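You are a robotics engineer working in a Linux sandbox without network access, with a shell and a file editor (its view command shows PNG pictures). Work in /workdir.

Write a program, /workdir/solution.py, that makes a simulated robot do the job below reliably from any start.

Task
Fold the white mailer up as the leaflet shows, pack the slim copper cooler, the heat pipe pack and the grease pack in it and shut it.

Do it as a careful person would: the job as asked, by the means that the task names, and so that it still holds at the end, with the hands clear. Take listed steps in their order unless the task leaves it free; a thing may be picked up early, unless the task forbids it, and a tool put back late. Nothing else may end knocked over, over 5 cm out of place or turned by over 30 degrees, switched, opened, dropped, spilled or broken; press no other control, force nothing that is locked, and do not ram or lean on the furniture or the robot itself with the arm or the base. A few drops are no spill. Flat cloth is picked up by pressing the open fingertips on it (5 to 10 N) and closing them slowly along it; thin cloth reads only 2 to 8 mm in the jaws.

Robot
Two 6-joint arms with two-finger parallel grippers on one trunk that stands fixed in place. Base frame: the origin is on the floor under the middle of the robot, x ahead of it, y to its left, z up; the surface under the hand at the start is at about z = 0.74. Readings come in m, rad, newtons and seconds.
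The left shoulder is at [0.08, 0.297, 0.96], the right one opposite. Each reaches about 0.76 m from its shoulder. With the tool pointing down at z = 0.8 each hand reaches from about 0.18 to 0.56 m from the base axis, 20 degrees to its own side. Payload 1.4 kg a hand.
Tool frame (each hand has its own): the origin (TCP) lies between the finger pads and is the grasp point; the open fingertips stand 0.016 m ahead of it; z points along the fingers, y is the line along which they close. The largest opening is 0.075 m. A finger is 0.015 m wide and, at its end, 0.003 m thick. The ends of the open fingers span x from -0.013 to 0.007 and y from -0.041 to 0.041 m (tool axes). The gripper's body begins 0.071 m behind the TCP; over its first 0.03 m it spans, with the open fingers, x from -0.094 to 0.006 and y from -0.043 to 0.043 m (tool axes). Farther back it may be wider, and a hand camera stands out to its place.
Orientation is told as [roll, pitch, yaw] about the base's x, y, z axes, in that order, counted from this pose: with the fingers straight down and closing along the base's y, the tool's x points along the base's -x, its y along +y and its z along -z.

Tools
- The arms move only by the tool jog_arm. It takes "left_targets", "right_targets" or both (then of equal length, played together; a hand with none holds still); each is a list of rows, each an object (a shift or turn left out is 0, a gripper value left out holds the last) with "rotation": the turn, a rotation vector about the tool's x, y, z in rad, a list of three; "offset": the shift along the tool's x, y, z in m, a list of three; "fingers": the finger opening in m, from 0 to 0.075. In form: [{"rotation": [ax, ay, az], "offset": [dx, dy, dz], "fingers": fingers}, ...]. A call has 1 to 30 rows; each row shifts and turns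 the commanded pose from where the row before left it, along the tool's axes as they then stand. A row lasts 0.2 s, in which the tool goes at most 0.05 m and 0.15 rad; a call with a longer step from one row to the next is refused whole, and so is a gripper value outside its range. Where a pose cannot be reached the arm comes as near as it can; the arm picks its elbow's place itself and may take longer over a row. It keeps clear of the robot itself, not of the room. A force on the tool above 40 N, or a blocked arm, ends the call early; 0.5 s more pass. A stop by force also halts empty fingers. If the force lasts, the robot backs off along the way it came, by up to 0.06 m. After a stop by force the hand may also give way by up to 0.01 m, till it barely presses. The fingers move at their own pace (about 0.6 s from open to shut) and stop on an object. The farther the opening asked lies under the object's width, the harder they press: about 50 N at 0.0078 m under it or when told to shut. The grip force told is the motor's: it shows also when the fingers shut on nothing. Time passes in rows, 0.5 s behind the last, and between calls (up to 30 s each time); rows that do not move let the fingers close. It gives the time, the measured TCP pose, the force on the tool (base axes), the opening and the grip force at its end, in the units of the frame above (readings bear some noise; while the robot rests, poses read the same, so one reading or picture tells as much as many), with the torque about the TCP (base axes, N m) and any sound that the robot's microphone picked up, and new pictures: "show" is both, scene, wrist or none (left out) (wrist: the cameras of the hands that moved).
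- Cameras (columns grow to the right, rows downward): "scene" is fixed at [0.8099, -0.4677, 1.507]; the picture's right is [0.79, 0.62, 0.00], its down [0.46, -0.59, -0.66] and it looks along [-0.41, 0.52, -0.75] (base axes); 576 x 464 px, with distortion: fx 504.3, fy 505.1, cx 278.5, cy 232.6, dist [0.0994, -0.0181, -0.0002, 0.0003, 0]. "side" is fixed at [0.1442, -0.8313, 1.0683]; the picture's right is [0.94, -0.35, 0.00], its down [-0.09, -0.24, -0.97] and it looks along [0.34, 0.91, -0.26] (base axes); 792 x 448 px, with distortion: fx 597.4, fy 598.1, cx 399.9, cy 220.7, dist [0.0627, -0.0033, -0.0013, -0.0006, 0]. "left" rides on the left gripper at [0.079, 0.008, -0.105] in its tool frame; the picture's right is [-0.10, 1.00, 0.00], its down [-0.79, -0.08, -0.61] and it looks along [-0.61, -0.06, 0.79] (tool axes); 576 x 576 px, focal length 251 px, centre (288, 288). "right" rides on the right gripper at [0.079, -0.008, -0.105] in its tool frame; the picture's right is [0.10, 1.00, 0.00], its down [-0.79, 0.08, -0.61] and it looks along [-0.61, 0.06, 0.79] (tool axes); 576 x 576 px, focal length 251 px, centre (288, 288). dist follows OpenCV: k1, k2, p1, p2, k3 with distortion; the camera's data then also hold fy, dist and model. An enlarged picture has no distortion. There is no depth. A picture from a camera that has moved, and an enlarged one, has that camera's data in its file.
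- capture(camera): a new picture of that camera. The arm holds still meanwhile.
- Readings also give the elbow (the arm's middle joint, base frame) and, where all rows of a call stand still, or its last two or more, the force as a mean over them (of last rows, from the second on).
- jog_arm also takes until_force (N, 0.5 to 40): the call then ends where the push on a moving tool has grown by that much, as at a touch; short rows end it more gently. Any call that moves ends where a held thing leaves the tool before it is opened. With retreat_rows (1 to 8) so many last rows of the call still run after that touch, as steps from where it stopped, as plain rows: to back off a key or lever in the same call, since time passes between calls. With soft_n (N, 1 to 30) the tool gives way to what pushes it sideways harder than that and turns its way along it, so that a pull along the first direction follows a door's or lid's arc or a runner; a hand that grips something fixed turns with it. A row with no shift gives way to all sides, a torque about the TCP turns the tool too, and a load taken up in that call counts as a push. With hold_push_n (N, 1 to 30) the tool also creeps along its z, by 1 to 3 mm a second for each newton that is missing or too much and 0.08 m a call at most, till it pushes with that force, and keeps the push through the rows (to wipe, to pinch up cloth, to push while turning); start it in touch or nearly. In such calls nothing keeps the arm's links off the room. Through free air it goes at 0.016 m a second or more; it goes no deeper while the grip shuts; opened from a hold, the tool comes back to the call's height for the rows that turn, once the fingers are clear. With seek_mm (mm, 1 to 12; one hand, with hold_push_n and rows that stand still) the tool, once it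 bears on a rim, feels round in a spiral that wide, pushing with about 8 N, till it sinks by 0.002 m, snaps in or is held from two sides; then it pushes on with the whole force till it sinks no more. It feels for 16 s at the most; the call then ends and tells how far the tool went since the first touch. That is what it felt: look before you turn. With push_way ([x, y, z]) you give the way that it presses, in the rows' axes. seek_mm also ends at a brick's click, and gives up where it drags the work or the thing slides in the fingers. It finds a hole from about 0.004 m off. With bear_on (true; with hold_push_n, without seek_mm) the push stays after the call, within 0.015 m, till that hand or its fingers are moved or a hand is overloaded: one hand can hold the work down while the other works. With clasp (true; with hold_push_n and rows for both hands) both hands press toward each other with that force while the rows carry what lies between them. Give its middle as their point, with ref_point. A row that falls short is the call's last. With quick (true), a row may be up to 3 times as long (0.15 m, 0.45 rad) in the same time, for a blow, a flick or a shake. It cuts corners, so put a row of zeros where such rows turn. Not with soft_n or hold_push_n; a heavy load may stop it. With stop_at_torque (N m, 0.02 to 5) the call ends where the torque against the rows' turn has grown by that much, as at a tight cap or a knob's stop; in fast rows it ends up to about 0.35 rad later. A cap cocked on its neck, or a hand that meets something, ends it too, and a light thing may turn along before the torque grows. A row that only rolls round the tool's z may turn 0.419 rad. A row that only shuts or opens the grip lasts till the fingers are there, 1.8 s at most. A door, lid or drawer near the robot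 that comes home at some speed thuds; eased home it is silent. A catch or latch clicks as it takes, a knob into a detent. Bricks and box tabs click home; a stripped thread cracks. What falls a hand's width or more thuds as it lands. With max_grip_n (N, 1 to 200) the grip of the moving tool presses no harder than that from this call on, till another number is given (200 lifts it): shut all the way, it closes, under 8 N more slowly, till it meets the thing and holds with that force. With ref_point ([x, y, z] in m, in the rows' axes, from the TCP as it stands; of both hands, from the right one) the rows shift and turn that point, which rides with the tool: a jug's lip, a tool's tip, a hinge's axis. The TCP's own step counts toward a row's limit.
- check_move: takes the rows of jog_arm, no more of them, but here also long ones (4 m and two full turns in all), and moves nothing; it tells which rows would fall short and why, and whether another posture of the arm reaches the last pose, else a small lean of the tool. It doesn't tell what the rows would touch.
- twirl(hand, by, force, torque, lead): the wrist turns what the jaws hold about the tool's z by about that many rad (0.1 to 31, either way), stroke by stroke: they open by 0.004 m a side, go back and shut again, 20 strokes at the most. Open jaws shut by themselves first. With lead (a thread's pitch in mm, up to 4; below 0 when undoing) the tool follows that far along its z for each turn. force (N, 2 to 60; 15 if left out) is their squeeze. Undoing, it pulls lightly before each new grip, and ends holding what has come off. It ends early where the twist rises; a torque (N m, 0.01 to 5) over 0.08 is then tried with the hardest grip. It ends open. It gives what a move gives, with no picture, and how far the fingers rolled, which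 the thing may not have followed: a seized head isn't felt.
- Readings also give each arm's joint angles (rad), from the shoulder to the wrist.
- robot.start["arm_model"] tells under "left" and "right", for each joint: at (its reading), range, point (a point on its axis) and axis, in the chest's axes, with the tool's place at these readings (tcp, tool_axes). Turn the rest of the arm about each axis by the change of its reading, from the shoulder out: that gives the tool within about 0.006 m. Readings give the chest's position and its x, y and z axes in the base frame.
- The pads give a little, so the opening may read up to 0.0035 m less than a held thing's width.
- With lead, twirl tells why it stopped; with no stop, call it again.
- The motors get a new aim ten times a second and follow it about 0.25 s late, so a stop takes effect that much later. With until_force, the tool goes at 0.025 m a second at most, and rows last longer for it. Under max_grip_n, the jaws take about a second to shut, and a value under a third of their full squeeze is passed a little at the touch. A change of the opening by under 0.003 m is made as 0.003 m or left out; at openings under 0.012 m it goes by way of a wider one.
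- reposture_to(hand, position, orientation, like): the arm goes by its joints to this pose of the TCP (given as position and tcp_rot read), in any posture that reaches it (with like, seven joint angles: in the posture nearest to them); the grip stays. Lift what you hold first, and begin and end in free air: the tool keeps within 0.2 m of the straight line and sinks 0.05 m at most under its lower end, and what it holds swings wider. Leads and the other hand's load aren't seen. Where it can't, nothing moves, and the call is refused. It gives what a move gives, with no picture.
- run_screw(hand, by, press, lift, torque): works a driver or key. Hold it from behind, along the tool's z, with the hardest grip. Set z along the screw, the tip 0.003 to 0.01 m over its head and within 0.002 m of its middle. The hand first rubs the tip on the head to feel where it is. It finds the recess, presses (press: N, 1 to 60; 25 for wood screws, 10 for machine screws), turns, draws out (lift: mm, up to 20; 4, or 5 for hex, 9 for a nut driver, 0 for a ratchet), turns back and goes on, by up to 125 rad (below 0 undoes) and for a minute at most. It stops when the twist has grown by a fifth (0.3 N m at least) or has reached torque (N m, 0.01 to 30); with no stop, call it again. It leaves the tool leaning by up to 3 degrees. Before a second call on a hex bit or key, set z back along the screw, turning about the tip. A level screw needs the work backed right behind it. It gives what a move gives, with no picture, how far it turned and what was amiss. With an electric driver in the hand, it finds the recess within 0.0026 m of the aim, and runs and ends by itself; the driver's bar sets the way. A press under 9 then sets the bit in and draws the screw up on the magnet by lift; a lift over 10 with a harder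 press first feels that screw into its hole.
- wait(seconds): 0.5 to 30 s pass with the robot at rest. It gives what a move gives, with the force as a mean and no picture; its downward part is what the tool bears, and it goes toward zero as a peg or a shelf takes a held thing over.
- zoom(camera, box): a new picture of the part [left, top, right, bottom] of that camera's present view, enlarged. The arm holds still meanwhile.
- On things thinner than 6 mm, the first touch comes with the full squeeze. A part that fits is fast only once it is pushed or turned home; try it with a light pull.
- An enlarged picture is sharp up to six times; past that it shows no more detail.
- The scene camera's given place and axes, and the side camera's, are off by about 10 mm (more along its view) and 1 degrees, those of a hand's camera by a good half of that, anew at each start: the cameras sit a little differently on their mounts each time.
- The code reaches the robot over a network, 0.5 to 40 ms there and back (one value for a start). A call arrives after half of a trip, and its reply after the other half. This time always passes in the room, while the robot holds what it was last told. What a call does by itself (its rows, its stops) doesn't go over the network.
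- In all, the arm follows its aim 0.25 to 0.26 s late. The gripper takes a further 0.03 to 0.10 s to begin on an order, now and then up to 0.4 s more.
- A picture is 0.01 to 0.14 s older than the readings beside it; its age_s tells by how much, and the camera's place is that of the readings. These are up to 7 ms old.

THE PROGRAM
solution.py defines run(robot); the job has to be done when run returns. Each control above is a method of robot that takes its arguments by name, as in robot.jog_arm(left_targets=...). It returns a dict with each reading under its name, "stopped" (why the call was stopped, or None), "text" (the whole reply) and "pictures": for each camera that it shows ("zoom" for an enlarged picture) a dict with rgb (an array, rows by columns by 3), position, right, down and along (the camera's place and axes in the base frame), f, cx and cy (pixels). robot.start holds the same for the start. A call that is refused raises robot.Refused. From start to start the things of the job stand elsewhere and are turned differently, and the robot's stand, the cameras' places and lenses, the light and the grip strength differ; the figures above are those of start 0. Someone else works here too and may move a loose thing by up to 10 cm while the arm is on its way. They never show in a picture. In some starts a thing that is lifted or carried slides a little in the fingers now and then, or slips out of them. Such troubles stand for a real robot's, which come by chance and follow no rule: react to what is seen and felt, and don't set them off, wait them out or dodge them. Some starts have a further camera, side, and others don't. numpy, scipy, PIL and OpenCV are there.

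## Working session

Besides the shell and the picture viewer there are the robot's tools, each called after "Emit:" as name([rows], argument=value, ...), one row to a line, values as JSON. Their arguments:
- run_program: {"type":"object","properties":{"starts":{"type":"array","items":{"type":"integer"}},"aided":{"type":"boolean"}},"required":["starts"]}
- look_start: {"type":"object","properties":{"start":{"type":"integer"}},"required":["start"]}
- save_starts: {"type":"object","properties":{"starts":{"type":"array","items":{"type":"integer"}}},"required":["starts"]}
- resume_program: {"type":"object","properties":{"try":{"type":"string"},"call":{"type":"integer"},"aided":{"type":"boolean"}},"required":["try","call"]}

Start 0 reads:
clock: 0.0
left_position: [0.3482, 0.2529, 0.9501]
left_tcp_rot: [-0.005, -0.01, -0.01]
left_ft_force: [0.2, 0.6, 0.2]
left_moment: [-0.01, -0.03, -0.01]
left_grip_width: 0.0751
left_finger_force: 0.1
left_joint angles: [0.14, 0.239, 0.0, 1.676, 1.218, 1.567, 0.129]
left_elbow: [0.1419, 0.2881, 1.2168]
right_position: [0.2684, -0.0635, 1.0091]
right_tcp_rot: [-0.009, -0.021, 0.014]
right_ft_force: [-1.0, 0.7, -0.1]
right_moment: [-0.04, -0.03, 0.01]
right_grip_width: 0.0751
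right_finger_force: 0.0
right_joint angles: [0.764, 0.288, 0.0, 1.375, 1.47, 1.592, 0.749]
right_elbow: [0.1291, -0.2339, 1.213]
chest position: [0.0001, -0.0, 0.9601]
chest axes: [[1.0, -0.0002, 0.0], [0.0002, 1.0, 0.0], [0.0, 0.0, 1.0]]
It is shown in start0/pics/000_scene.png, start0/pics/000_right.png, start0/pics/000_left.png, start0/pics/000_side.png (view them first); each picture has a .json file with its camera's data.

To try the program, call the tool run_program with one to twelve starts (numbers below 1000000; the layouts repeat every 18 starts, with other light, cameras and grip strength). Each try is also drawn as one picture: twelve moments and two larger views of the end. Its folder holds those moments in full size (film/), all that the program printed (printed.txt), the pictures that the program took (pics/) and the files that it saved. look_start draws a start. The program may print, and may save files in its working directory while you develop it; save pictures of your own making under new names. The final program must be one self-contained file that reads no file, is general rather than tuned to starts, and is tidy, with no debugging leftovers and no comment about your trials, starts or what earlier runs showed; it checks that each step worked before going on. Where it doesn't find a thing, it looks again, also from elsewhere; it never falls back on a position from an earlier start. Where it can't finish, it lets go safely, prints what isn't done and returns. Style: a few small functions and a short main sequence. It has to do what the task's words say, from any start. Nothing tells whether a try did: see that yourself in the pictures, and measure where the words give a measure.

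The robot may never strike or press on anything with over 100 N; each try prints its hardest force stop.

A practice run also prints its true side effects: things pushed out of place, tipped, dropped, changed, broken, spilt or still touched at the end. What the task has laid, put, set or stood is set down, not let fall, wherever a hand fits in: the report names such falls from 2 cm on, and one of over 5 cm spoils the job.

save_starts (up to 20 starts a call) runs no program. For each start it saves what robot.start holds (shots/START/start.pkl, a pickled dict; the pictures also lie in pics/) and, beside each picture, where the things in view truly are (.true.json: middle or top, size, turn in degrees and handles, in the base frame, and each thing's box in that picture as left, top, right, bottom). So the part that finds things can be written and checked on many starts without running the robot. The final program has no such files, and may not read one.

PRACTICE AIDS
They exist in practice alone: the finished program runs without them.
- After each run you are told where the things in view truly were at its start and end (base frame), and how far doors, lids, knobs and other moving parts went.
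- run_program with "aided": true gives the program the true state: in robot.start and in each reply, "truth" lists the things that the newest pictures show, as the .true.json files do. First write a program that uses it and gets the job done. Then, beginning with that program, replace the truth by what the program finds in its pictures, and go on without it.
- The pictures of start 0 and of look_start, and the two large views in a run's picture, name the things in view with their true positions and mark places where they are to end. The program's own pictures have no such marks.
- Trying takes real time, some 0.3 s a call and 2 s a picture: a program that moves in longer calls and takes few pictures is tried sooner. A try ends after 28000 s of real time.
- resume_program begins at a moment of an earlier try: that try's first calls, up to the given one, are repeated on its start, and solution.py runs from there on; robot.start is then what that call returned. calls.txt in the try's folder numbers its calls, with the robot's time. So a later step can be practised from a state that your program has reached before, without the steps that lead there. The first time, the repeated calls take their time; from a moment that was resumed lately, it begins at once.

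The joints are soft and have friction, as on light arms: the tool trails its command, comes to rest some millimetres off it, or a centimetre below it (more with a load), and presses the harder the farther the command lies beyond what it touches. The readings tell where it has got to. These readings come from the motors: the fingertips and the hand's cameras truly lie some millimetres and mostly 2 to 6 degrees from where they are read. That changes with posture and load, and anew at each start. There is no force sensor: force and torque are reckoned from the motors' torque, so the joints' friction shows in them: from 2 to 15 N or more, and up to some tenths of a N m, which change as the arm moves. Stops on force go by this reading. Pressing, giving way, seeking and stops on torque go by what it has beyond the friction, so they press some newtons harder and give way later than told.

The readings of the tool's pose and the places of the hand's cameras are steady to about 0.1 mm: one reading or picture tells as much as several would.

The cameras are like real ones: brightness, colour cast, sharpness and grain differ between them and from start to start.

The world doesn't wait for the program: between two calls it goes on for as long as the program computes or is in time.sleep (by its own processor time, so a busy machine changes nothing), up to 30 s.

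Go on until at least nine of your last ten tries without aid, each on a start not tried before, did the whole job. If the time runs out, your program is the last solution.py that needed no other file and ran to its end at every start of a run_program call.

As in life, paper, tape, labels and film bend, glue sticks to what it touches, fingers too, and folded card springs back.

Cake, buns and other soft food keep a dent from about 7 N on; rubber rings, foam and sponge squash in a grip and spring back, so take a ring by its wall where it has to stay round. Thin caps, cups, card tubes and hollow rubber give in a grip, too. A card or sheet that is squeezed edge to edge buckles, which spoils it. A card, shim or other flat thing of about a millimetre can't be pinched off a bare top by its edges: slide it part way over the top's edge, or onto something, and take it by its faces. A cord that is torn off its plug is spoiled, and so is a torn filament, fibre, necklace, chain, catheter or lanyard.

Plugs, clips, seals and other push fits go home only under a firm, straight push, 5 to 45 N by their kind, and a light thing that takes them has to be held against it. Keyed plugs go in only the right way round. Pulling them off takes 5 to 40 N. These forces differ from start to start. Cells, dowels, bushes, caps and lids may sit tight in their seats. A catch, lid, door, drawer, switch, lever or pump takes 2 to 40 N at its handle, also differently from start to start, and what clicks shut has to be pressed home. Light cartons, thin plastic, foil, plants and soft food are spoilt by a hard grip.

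```bash
cd /workdir; ls -laR . | head -60; cat start0/pics/*.json; nproc; free -g; python3 -V
```

```text
.:
total 16
drwxr-xr-x  4 agent agent 4096 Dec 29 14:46 .
drwxr-xr-x 22 root  root  4096 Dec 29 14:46 ..
drwxr-xr-x  2 agent agent 4096 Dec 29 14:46 pics
drwxr-xr-x  3 agent agent 4096 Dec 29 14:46 start0

./pics:
total 8
drwxr-xr-x 2 agent agent 4096 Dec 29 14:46 .
drwxr-xr-x 4 agent agent 4096 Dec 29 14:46 ..

./start0:
total 12
drwxr-xr-x 3 agent agent 4096 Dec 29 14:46 .
drwxr-xr-x 4 agent agent 4096 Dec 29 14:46 ..
drwxr-xr-x 2 agent agent 4096 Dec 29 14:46 pics

./start0/pics:
total 1900
drwxr-xr-x 2 agent agent   4096 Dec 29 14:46 .
drwxr-xr-x 3 agent agent   4096 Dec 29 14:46 ..
-rw-r--r-- 1 agent agent    199 Jan  1  1970 000_left.json
-rw-r--r-- 1 agent agent 519700 Jan  1  1970 000_left.png
-rw-r--r-- 1 agent agent    198 Jan  1  1970 000_right.json
-rw-r--r-- 1 agent agent 466333 Jan  1  1970 000_right.png
-rw-r--r-- 1 agent agent    276 Jan  1  1970 000_scene.json
-rw-r--r-- 1 agent agent 449893 Jan  1  1970 000_scene.png
-rw-r--r-- 1 agent agent    279 Jan  1  1970 000_side.json
-rw-r--r-- 1 agent agent 480077 Jan  1  1970 000_side.png
{"position": [0.2685, 0.2618, 1.0533], "right": [0.1084, 0.9941, -0.0026], "down": [0.7795, -0.0834, 0.6209], "along": [0.617, -0.0693, -0.7839], "f": 251.1, "cx": 288.0, "cy": 288.0, "age_s": 0.035}{"position": [0.1874, -0.0709, 1.1113], "right": [-0.1106, 0.9938, -0.01], "down": [0.7722, 0.0922, 0.6286], "along": [0.6257, 0.0619, -0.7776], "f": 251.1, "cx": 288.0, "cy": 288.0, "age_s": 0.038}{"position": [0.8099, -0.4677, 1.507], "right": [0.7873, 0.6165, 0.0], "down": [0.4647, -0.5934, -0.6573], "along": [-0.4052, 0.5175, -0.7537], "f": 504.3, "cx": 278.5, "cy": 232.6, "fy": 505.1, "dist": [0.0994, -0.0181, -0.0002, 0.0003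, 0], "model": "radial", "age_s": 0.066}{"position": [0.1442, -0.8313, 1.0683], "right": [0.9368, -0.3499, 0.0], "down": [-0.0896, -0.2399, -0.9667], "along": [0.3382, 0.9055, -0.2561], "f": 597.4, "cx": 399.9, "cy": 220.7, "fy": 598.1, "dist": [0.0627, -0.0033, -0.0013, -0.0006, 0], "model": "radial", "age_s": 0.121}2
               total        used        free      shared  buff/cache   available
Mem:               3           0           3           0           0           3
Swap:              0           0           0
Python 3.13.15
```

View /workdir/start0/pics/000_scene.png

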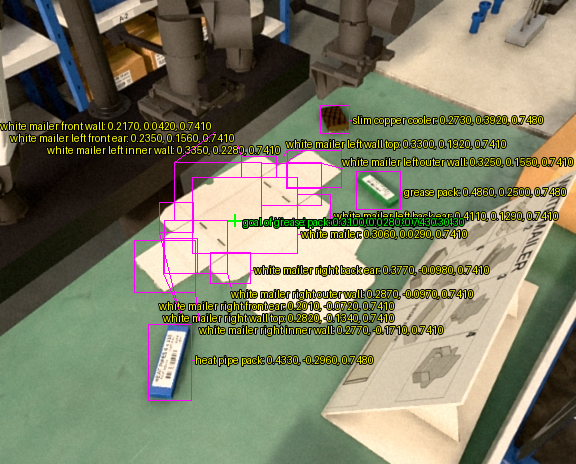

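View /workdir/start0/pics/000_right.png

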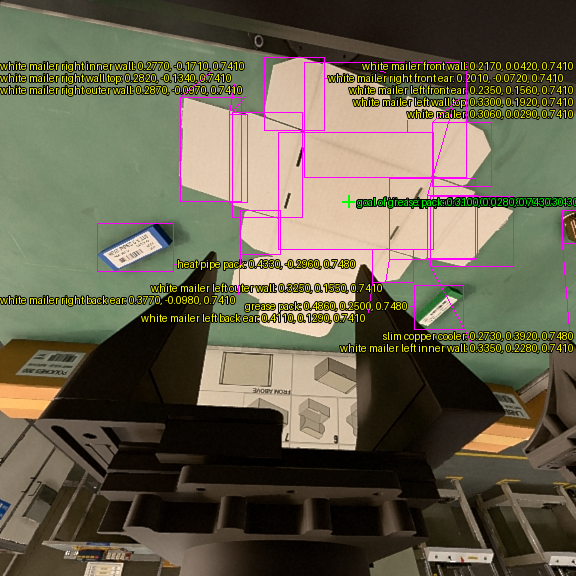

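View /workdir/start0/pics/000_left.png

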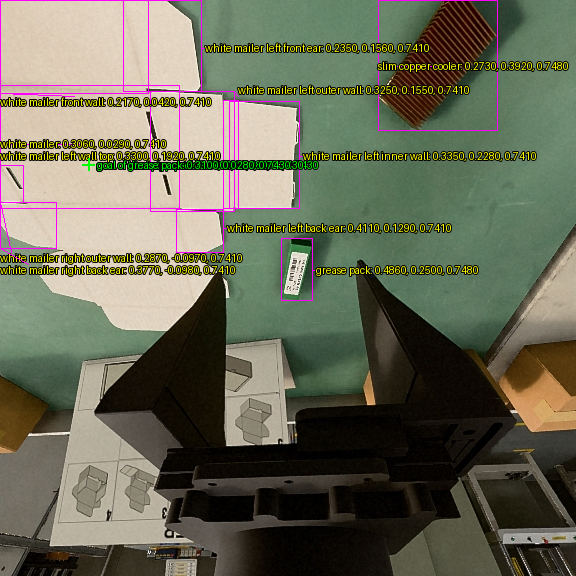

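View /workdir/start0/pics/000_side.png

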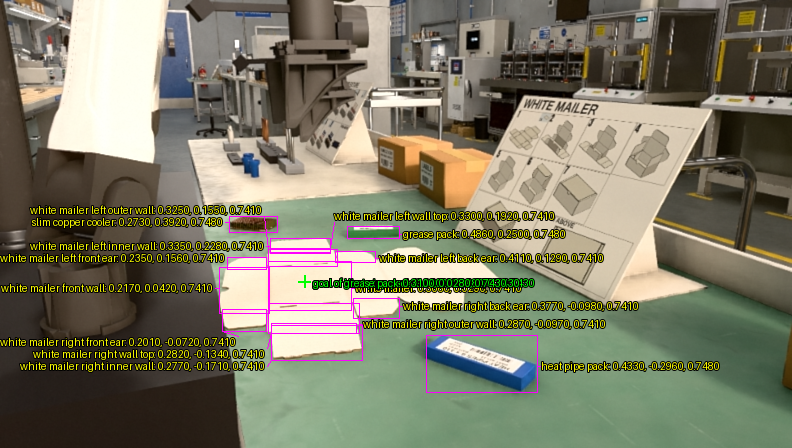

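Emit:
save_starts(starts=[0,1,2,3,4,5,6,7,8,9,10,11,12,13,14,15,16,17])

```text
shots/0: start.pkl, pics/000_scene.true.json, pics/000_right.true.json, pics/000_left.true.json, pics/000_side.true.json
shots/1: start.pkl, pics/000_scene.true.json, pics/000_right.true.json, pics/000_left.true.json, pics/000_side.true.json
shots/2: start.pkl, pics/000_scene.true.json, pics/000_right.true.json, pics/000_left.true.json, pics/000_side.true.json
shots/3: start.pkl, pics/000_scene.true.json, pics/000_right.true.json, pics/000_left.true.json, pics/000_side.true.json
shots/4: start.pkl, pics/000_scene.true.json, pics/000_right.true.json, pics/000_left.true.json, pics/000_side.true.json
shots/5: start.pkl, pics/000_scene.true.json, pics/000_right.true.json, pics/000_left.true.json, pics/000_side.true.json
shots/6: start.pkl, pics/000_scene.true.json, pics/000_right.true.json, pics/000_left.true.json, pics/000_side.true.json
shots/7: start.pkl, pics/000_scene.true.json, pics/000_right.true.json, pics/000_left.true.json, pics/000_side.true.json
shots/8: start.pkl, pics/000_scene.true.json, pics/000_right.true.json, pics/000_left.true.json, pics/000_side.true.json
shots/9: start.pkl, pics/000_scene.true.json, pics/000_right.true.json, pics/000_left.true.json, pics/000_side.true.json
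shots/10: start.pkl, pics/000_scene.true.json, pics/000_right.true.json, pics/000_left.true.json, pics/000_side.true.json
shots/11: start.pkl, pics/000_scene.true.json, pics/000_right.true.json, pics/000_left.true.json, pics/000_side.true.json
shots/12: start.pkl, pics/000_scene.true.json, pics/000_right.true.json, pics/000_left.true.json, pics/000_side.true.json
shots/13: start.pkl, pics/000_scene.true.json, pics/000_right.true.json, pics/000_left.true.json, pics/000_side.true.json
shots/14: start.pkl, pics/000_scene.true.json, pics/000_right.true.json, pics/000_left.true.json, pics/000_side.true.json
shots/15: start.pkl, pics/000_scene.true.json, pics/000_right.true.json, pics/000_left.true.json, pics/000_side.true.json
shots/16: start.pkl, pics/000_scene.true.json, pics/000_right.true.json, pics/000_left.true.json, pics/000_side.true.json
shots/17: start.pkl, pics/000_scene.true.json, pics/000_right.true.json, pics/000_left.true.json, pics/000_side.true.json
```

```bash
cd /workdir; ls -R shots | head -40; ls pics | head; python3 -c "
import numpy, scipy, cv2, PIL; print(numpy.__version__, scipy.__version__, cv2.__version__)"; pip list 2>/dev/null
```

```text
shots:
0
1
10
11
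12
13
14
15
16
17
2
3
4
5
6
7
8
9

shots/0:
pics
start.pkl

shots/0/pics:
000_left.json
000_left.png
000_left.true.json
000_right.json
000_right.png
000_right.true.json
000_scene.json
000_scene.png
000_scene.true.json
000_side.json
000_side.png
000_side.true.json

shots/1:
pics
2.3.5 1.16.1 4.12.0
```

```bash
cd /workdir; for f in shots/0/pics/*.true.json; do echo $f; cat $f; echo; done | cut -c1-6000 | head -c 9000; python3 -c "
import pickle
d=pickle.load(open('shots/0/start.pkl','rb'))
for k,v in d.items():
    if k=='pictures':
        for c,p in v.items(): print(c,{a:(b if a!='rgb' else b.shape) for a,b in p.items()})
    else: print(k,':',v)
"
```

```text
shots/0/pics/000_left.true.json
{"time_s": 0.0, "things": [{"name": "white mailer", "centre": [0.306, 0.029, 0.741], "size": [0.186, 0.113, 0.003], "yaw": -98.0, "tilt": 0, "foot_top_z": [0.74, 0.743], "box": [0, 85, 179, 208]}, {"name": "slim copper cooler", "centre": [0.273, 0.392, 0.748], "size": [0.08, 0.05, 0.016], "yaw": -38.0, "tilt": 0, "foot_top_z": [0.74, 0.756], "box": [378, 0, 497, 130]}, {"name": "white mailer inside", "top": [0.31, 0.028, 0.743], "size": [0.142, 0.086], "yaw": -98.0}, {"name": "heat pipe pack", "centre": [0.433, -0.296, 0.748], "size": [0.12, 0.036, 0.016], "yaw": 123.0, "tilt": 0, "foot_top_z": [0.74, 0.756]}, {"name": "grease pack", "centre": [0.486, 0.25, 0.748], "size": [0.1, 0.028, 0.016], "yaw": -15.0, "tilt": 0, "foot_top_z": [0.74, 0.756], "box": [281, 238, 312, 300]}, {"name": "white mailer left inner wall", "centre": [0.335, 0.228, 0.741], "handles": [[0.339, 0.254, 0.741]], "moves": "turns", "axis": [0.99, -0.15, 0.0], "pivot": [0.331, 0.195, 0.741], "now": 0.0, "shut_open": [90.0, 0.0], "box": [229, 101, 299, 208]}, {"name": "white mailer left wall top", "centre": [0.33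, 0.192, 0.741], "moves": "turns", "axis": [0.99, -0.15, 0.0], "pivot": [0.33, 0.188, 0.741], "now": 0.0, "shut_open": [90.0, 0.0], "box": [223, 100, 238, 208]}, {"name": "white mailer left outer wall", "centre": [0.325, 0.155, 0.741], "moves": "turns", "axis": [0.99, -0.15, 0.0], "pivot": [0.32, 0.121, 0.741], "now": -0.0, "shut_open": [90.0, 0.0], "box": [150, 91, 234, 211]}, {"name": "white mailer left back ear", "centre": [0.411, 0.129, 0.741], "handles": [[0.41, 0.149, 0.741]], "moves": "turns", "axis": [0.99, -0.15, 0.0], "pivot": [0.409, 0.104, 0.741], "now": 0.0, "shut_open": [90.0, 0.0], "box": [176, 209, 223, 252]}, {"name": "white mailer left front ear", "centre": [0.235, 0.156, 0.741], "handles": [[0.241, 0.174, 0.741]], "moves": "turns", "axis": [0.99, -0.15, 0.0], "pivot": [0.229, 0.131, 0.741], "now": -0.0, "shut_open": [90.0, 0.0], "box": [123, 0, 201, 91]}, {"name": "white mailer right outer wall", "centre": [0.287, -0.097, 0.741], "moves": "turns", "axis": [-0.99, 0.15, 0.0], "pivot": [0.292, -0.064, 0.741], "now": -0.0, "shut_open": [90.0, 0.0], "box": [0, 165, 23, 202]}, {"name": "white mailer right front ear", "centre": [0.201, -0.072, 0.741], "handles": [[0.202, -0.092, 0.741]], "moves": "turns", "axis": [-0.99, 0.15, 0.0], "pivot": [0.203, -0.047, 0.741], "now": -0.0, "shut_open": [90.0, 0.0]}, {"name": "white mailer right wall top", "centre": [0.282, -0.134, 0.741], "moves": "turns", "axis": [-0.99, 0.15, 0.0], "pivot": [0.282, -0.131, 0.741], "now": 0.0, "shut_open": [90.0, 0.0]}, {"name": "white mailer right inner wall", "centre": [0.277, -0.171, 0.741], "handles": [[0.273, -0.196, 0.741]], "moves": "turns", "axis": [-0.99, 0.15, 0.0], "pivot": [0.281, -0.138, 0.741], "now": 0.0, "shut_open": [90.0, 0.0]}, {"name": "white mailer right back ear",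 "centre": [0.377, -0.098, 0.741], "handles": [[0.371, -0.117, 0.741]], "moves": "turns", "axis": [-0.99, 0.15, 0.0], "pivot": [0.383, -0.074, 0.741], "now": 0.0, "shut_open": [90.0, 0.0], "box": [0, 202, 56, 248]}, {"name": "white mailer front wall", "centre": [0.217, 0.042, 0.741], "moves": "turns", "axis": [0.15, 0.99, 0.0], "pivot": [0.25, 0.037, 0.741], "now": 0.0, "shut_open": [90.0, 0.0], "box": [0, 0, 148, 93]}]}
shots/0/pics/000_right.true.json
{"time_s": 0.0, "things": [{"name": "white mailer", "centre": [0.306, 0.029, 0.741], "size": [0.186, 0.113, 0.003], "yaw": -98.0, "tilt": 0, "foot_top_z": [0.74, 0.743], "box": [278, 132, 433, 249]}, {"name": "slim copper cooler", "centre": [0.273, 0.392, 0.748], "size": [0.08, 0.05, 0.016], "yaw": -38.0, "tilt": 0, "foot_top_z": [0.74, 0.756], "box": [562, 210, 576, 243]}, {"name": "white mailer inside", "top": [0.31, 0.028, 0.743], "size": [0.142, 0.086], "yaw": -98.0}, {"name": "heat pipe pack", "centre": [0.433, -0.296, 0.748], "size": [0.12, 0.036, 0.016], "yaw": 123.0, "tilt": 0, "foot_top_z": [0.74, 0.756], "box": [97, 223, 173, 271]}, {"name": "grease pack", "centre": [0.486, 0.25, 0.748], "size": [0.1, 0.028, 0.016], "yaw": -15.0, "tilt": 0, "foot_top_z": [0.74, 0.756], "box": [414, 285, 463, 329]}, {"name": "white mailer left inner wall", "centre": [0.335, 0.228, 0.741], "handles": [[0.339, 0.254, 0.741]], "moves": "turns", "axis": [0.99, -0.15, 0.0], "pivot": [0.331, 0.195, 0.741], "now": 0.0, "shut_open": [90.0, 0.0], "box": [430, 196, 513, 266]}, {"name": "white mailer left wall top", "centre": [0.33, 0.192, 0.741], "moves": "turns", "axis": [0.99, -0.15, 0.0], "pivot": [0.33, 0.188, 0.741], "now": 0.0, "shut_open": [90.0, 0.0], "box": [427, 195, 477, 258]}, {"name": "white mailer left outer wall", "centre":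 [0.325, 0.155, 0.741], "moves": "turns", "axis": [0.99, -0.15, 0.0], "pivot": [0.32, 0.121, 0.741], "now": -0.0, "shut_open": [90.0, 0.0], "box": [389, 178, 475, 259]}, {"name": "white mailer left back ear", "centre": [0.411, 0.129, 0.741], "handles": [[0.41, 0.149, 0.741]], "moves": "turns", "axis": [0.99, -0.15, 0.0], "pivot": [0.409, 0.104, 0.741], "now": 0.0, "shut_open": [90.0, 0.0], "box": [372, 249, 413, 282]}, {"name": "white mailer left front ear", "centre": [0.235, 0.156, 0.741], "handles": [[0.241, 0.174, 0.741]], "moves": "turns", "axis": [0.99, -0.15, 0.0], "pivot": [0.229, 0.131, 0.741], "now": -0.0, "shut_open": [90.0, 0.0], "box": [432, 122, 491, 186]}, {"name": "white mailer right outer wall", "centre": [0.287, -0.097, 0.741], "moves": "turns", "axis": [-0.99, 0.15, 0.0], "pivot": [0.292, -0.064, 0.741], "now": -0.0, "shut_open": [90.0, 0.0], "box": [232, 112, 302, 217]}, {"name": "white mailer right front ear", "centre": [0.201, -0.072, 0.741], "handles": [[0.202, -0.092, 0.741]], "moves": "turns", "axis": [-0.99, 0.15, 0.0], "pivot": [0.203, -0.047, 0.741], "now": -0.0, "shut_open": [90.0, 0.0], "box": [264, 57, 324, 130]}, {"name": "white mailer right wall top", "centre": [0.282, -0.134, 0.741], "moves": "turns", "axis": [-0.99, 0.15, 0.0], "pivot": [0.282, -0.131, 0.741], "now": 0.0, "shut_open": [90.0, 0.0], "box": [229, 114, 247, 202]}, {"name": "white mailer right inner wall", "centre": [0.277, -0.171, 0.741], "handles": [[0.273, -0.196, 0.741]], "moves": "turns", "axis": [-0.99, 0.15, 0.0], "pivot": [0.281, -0.138, 0.741], "now": 0.0, "shut_open": [90.0, 0.0], "box": [180, 97, 241, 201]}, {"name": "white mailer right back ear", "centre": [0.377, -0.098, 0.741], "handles": [[0.371, -0.117, 0.741]], "moves": "turns", "axis": [-0.99, 0.15, 0.0], "pivot":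 [0.383, -0.074, 0.741], "now": 0.0, "shut_open": [90.0, 0.0], "box": [240, 210, 280, 254]}, {"name": "white mailer front wall", "centre": [0.217, 0.042, 0.741], "moves": "turns", "axis": [0.15, 0.99, 0.0], "pivot": [0.25, 0.037, 0.741], "now": 0.0, "shut_open": [90.0, 0.0], "box": [304, 62, 466, 177]}]}
shots/0/pics/000_scene.true.json
{"time_s": 0.0, "things": [{"name": "white mailer", "centre": [0.306, 0.029, 0.741], "size": [0.186, 0.113, 0.003], "yaw": -98.0, "tilt": 0, "foot_top_z": [0.74, 0.743], "box": [192, 177, 297, 253]}, {"name": "slim copper cooler", "centre": [0.273, 0.392, 0.748], "size": [0.08, 0.05, 0.016], "yaw": -38.0, "tilt": 0, "foot_top_z": [0.74, 0.756], "box": [320, 105, 349, 133]}, {"name": "white mailer inside", "top": [0.31, 0.028, 0.743], "size": [0.142, 0.086], "yaw": -98.0}, {"name": "heat pipe pack", "centre": [0.433, -0.296, 0.748], "size": [0.12, 0.036, 0.016], "yaw": 123.0, "tilt": 0, "foot_top_z": [0.74, 0.756], "box": [148, 324, 191, 400]}, {"name": "grease pack", "centre": [0.486, 0.25, 0.748], "size": [0.1, 0.028, 0.016], "yaw": -15.0, "tilt": 0, "foot_top_z": [0.74, 0.756], "box": [356, 171, 400, 209]}, {"name": "white mailer left inner wall", "centre": [0.335, 0.228, 0.741], "handles": [[0.339, 0.254, 0.741]], "moves": "turns", "axis": [0.99, -0.15, 0.0], "pivot": [0.331, 0.195, 0.741], "now": 0.0, "shut_open": [90.0, 0.0], "box": [287, 150, 341, 187]}, {"name": "white mailer left wall top", "centre": [0.33, 0.192, 0.741], "moves": "turns", "axis": [0.99, -0.15, 0.0], "pivot": [0.33, 0.188, 0.741], "now": 0.0, "shut_open": [90.0, 0.0], "box": [286, 162, 321, 188]}, {"name": "white mailer left outer wall", "centre": [0.325, 0.155, 0.741], "moves": "turns", "axis": [0.99, -0.15, 0.0], "pivot": [0.32, 0.121, 0.741], "now": -0.0, "shut_open":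 [90.0, 0.0], "box": [261, 163, 321, 205]}, {"name": "white mailer left back ear", "centre": [0.411, 0.129, 0.741], "handles": [[0.41, 0.149, 0.741]], "moves": "turns", "axis": [0.99, -0.15, 0.0], "pivot": [0.409, 0.104, 0.741], "now": 0.0, "shut_open": [90.0, 0.0], "box": [297, 194, 330, 223]}, {"name": "white mailer left front ear", "centre": [0.235, 0.156, 0.741], "handles": [[0.241, 0.174, 0.741]], "moves": "turns", "axis": [0.99, -0.15, 0.0], "pivot": [0.229, 0.131, 0.741], "now": -0.0, "shut_open": [90.0, 0.0], "box": [241, 156, 276, 177]}, {"name": "white mailer right outer wall", "centre": [0.287, -0.097, 0.741], "moves": "turns", "axis": stopped : None
text : clock: 0.0
left_position: [0.3482, 0.2529, 0.9501]
left_tcp_rot: [-0.005, -0.01, -0.01]
left_ft_force: [0.2, 0.6, 0.2]
left_moment: [-0.01, -0.03, -0.01]
left_grip_width: 0.0751
left_finger_force: 0.1
left_joint angles: [0.14, 0.239, 0.0, 1.676, 1.218, 1.567, 0.129]
left_elbow: [0.1419, 0.2881, 1.2168]
right_position: [0.2684, -0.0635, 1.0091]
right_tcp_rot: [-0.009, -0.021, 0.014]
right_ft_force: [-1.0, 0.7, -0.1]
right_moment: [-0.04, -0.03, 0.01]
right_grip_width: 0.0751
right_finger_force: 0.0
right_joint angles: [0.764, 0.288, 0.0, 1.375, 1.47, 1.592, 0.749]
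right_elbow: [0.1291, -0.2339, 1.213]
chest position: [0.0001, -0.0, 0.9601]
chest axes: [[1.0, -0.0002, 0.0], [0.0002, 1.0, 0.0], [0.0, 0.0, 1.0]]
clock : 0.0
left_position : [0.3482, 0.2529, 0.9501]
left_tcp_rot : [-0.005, -0.01, -0.01]
left_ft_force : [0.2, 0.6, 0.2]
left_moment : [-0.01, -0.03, -0.01]
left_grip_width : 0.0751
left_finger_force : 0.1
left_joint angles : [0.14, 0.239, 0.0, 1.676, 1.218, 1.567, 0.129]
left_elbow : [0.1419, 0.2881, 1.2168]
right_position : [0.2684, -0.0635, 1.0091]
right_tcp_rot : [-0.009, -0.021, 0.014]
right_ft_force : [-1.0, 0.7, -0.1]
right_moment : [-0.04, -0.03, 0.01]
right_grip_width : 0.0751
right_finger_force : 0.0
right_joint angles : [0.764, 0.288, 0.0, 1.375, 1.47, 1.592, 0.749]
right_elbow : [0.1291, -0.2339, 1.213]
chest position : [0.0001, -0.0, 0.9601]
chest axes : [[1.0, -0.0002, 0.0], [0.0002, 1.0, 0.0], [0.0, 0.0, 1.0]]
scene {'position': array([ 0.8099, -0.4677,  1.507 ]), 'right': array([0.7873, 0.6165, 0.    ]), 'down': array([ 0.4647, -0.5934, -0.6573]), 'along': array([-0.4052,  0.5175, -0.7537]), 'f': 504.3, 'cx': 278.5, 'cy': 232.6, 'fy': 505.1, 'dist': array([ 0.0994, -0.0181, -0.0002,  0.0003,  0.    ]), 'model': 'radial', 'age_s': 0.066, 'rgb': (464, 576, 3)}
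right {'position': array([ 0.1874, -0.0709,  1.1113]), 'right': array([-0.1106,  0.9938, -0.01  ]), 'down': array([0.7722, 0.0922, 0.6286]), 'along': array([ 0.6257,  0.0619, -0.7776]), 'f': 251.1, 'cx': 288.0, 'cy': 288.0, 'age_s': 0.038, 'rgb': (576, 576, 3)}
left {'position': array([0.2685, 0.2618, 1.0533]), 'right': array([ 0.1084,  0.9941, -0.0026]), 'down': array([ 0.7795, -0.0834,  0.6209]), 'along': array([ 0.617 , -0.0693, -0.7839]), 'f': 251.1, 'cx': 288.0, 'cy': 288.0, 'age_s': 0.035, 'rgb': (576, 576, 3)}
side {'position': array([ 0.1442, -0.8313,  1.0683]), 'right': array([ 0.9368, -0.3499,  0.    ]), 'down': array([-0.0896, -0.2399, -0.9667]), 'along': array([ 0.3382,  0.9055, -0.2561]), 'f': 597.4, 'cx': 399.9, 'cy': 220.7, 'fy': 598.1, 'dist': array([ 0.0627, -0.0033, -0.0013, -0.0006,  0.    ]), 'model': 'radial', 'age_s': 0.121, 'rgb': (448, 792, 3)}
arm_model : {'left': {'at': [0.1398, 0.23841, 0.0, 1.67517, 1.21772, 1.56678, 0.13003], 'range': [[-2.58309, 3.01942], [-1.53589, 2.05949], [0.0, 0.0], [0.03491, 3.05433], [-1.53589, 1.53589], [0.03491, 3.10669], [-2.05949, 2.05949]], 'point': [[0.06, 0.3, -0.0409], [0.0798, 0.2972, 0.0], [0.0798, 0.2972, 0.0], [0.1416, 0.2885, 0.2565], [0.39, 0.2535, 0.2307], [0.4299, 0.248, 0.1571], [0.3911, 0.2533, 0.1214]], 'axis': [[0.0, 0.0, -1.0], [0.1393, 0.9902, 0.0], [0.0, 0.0, 0.0], [0.1393, 0.9902, 0.0], [0.1393, 0.9902, 0.0], [0.9902, -0.1393, 0.0103], [-0.0096, 0.0053, 0.9999]], 'slides': [False, False, False, False, False, False, False], 'tcp': [0.3484, 0.253, -0.01], 'tool_axes': [[-0.9999, 0.0098, -0.0097], [0.0098, 0.9999, -0.0052], [0.0096, -0.0053, -0.9999]]}, 'right': {'at': [0.76393, 0.28798, 0.0, 1.37584, 1.46922, 1.59157, 0.74962], 'range': [[-2.58309, 3.01942], [-1.53589, 2.05949], [0.0, 0.0], [0.03491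, 3.05433], [-1.53589, 1.53589], [0.03491, 3.10669], [-2.05949, 2.05949]], 'point': [[0.06, -0.3, -0.0409], [0.0744, -0.2861, 0.0], [0.0744, -0.2861, 0.0], [0.1286, -0.2343, 0.2531], [0.3087, -0.0617, 0.2901], [0.3377, -0.0339, 0.2165], [0.3099, -0.0616, 0.1809]], 'axis': [[0.0, 0.0, 1.0], [-0.6918, 0.7221, 0.0], [0.0, 0.0, 0.0], [-0.6918, 0.7221, 0.0], [-0.6918, 0.7221, 0.0], [-0.7221, -0.6918, -0.0087], [0.0207, -0.009, -0.9997]], 'slides': [False, False, False, False, False, False, False], 'tcp': [0.2687, -0.0634, 0.049], 'tool_axes': [[-0.9997, -0.0143, -0.0205], [-0.0142, 0.9999, -0.0093], [0.0207, -0.009, -0.9997]]}}
```

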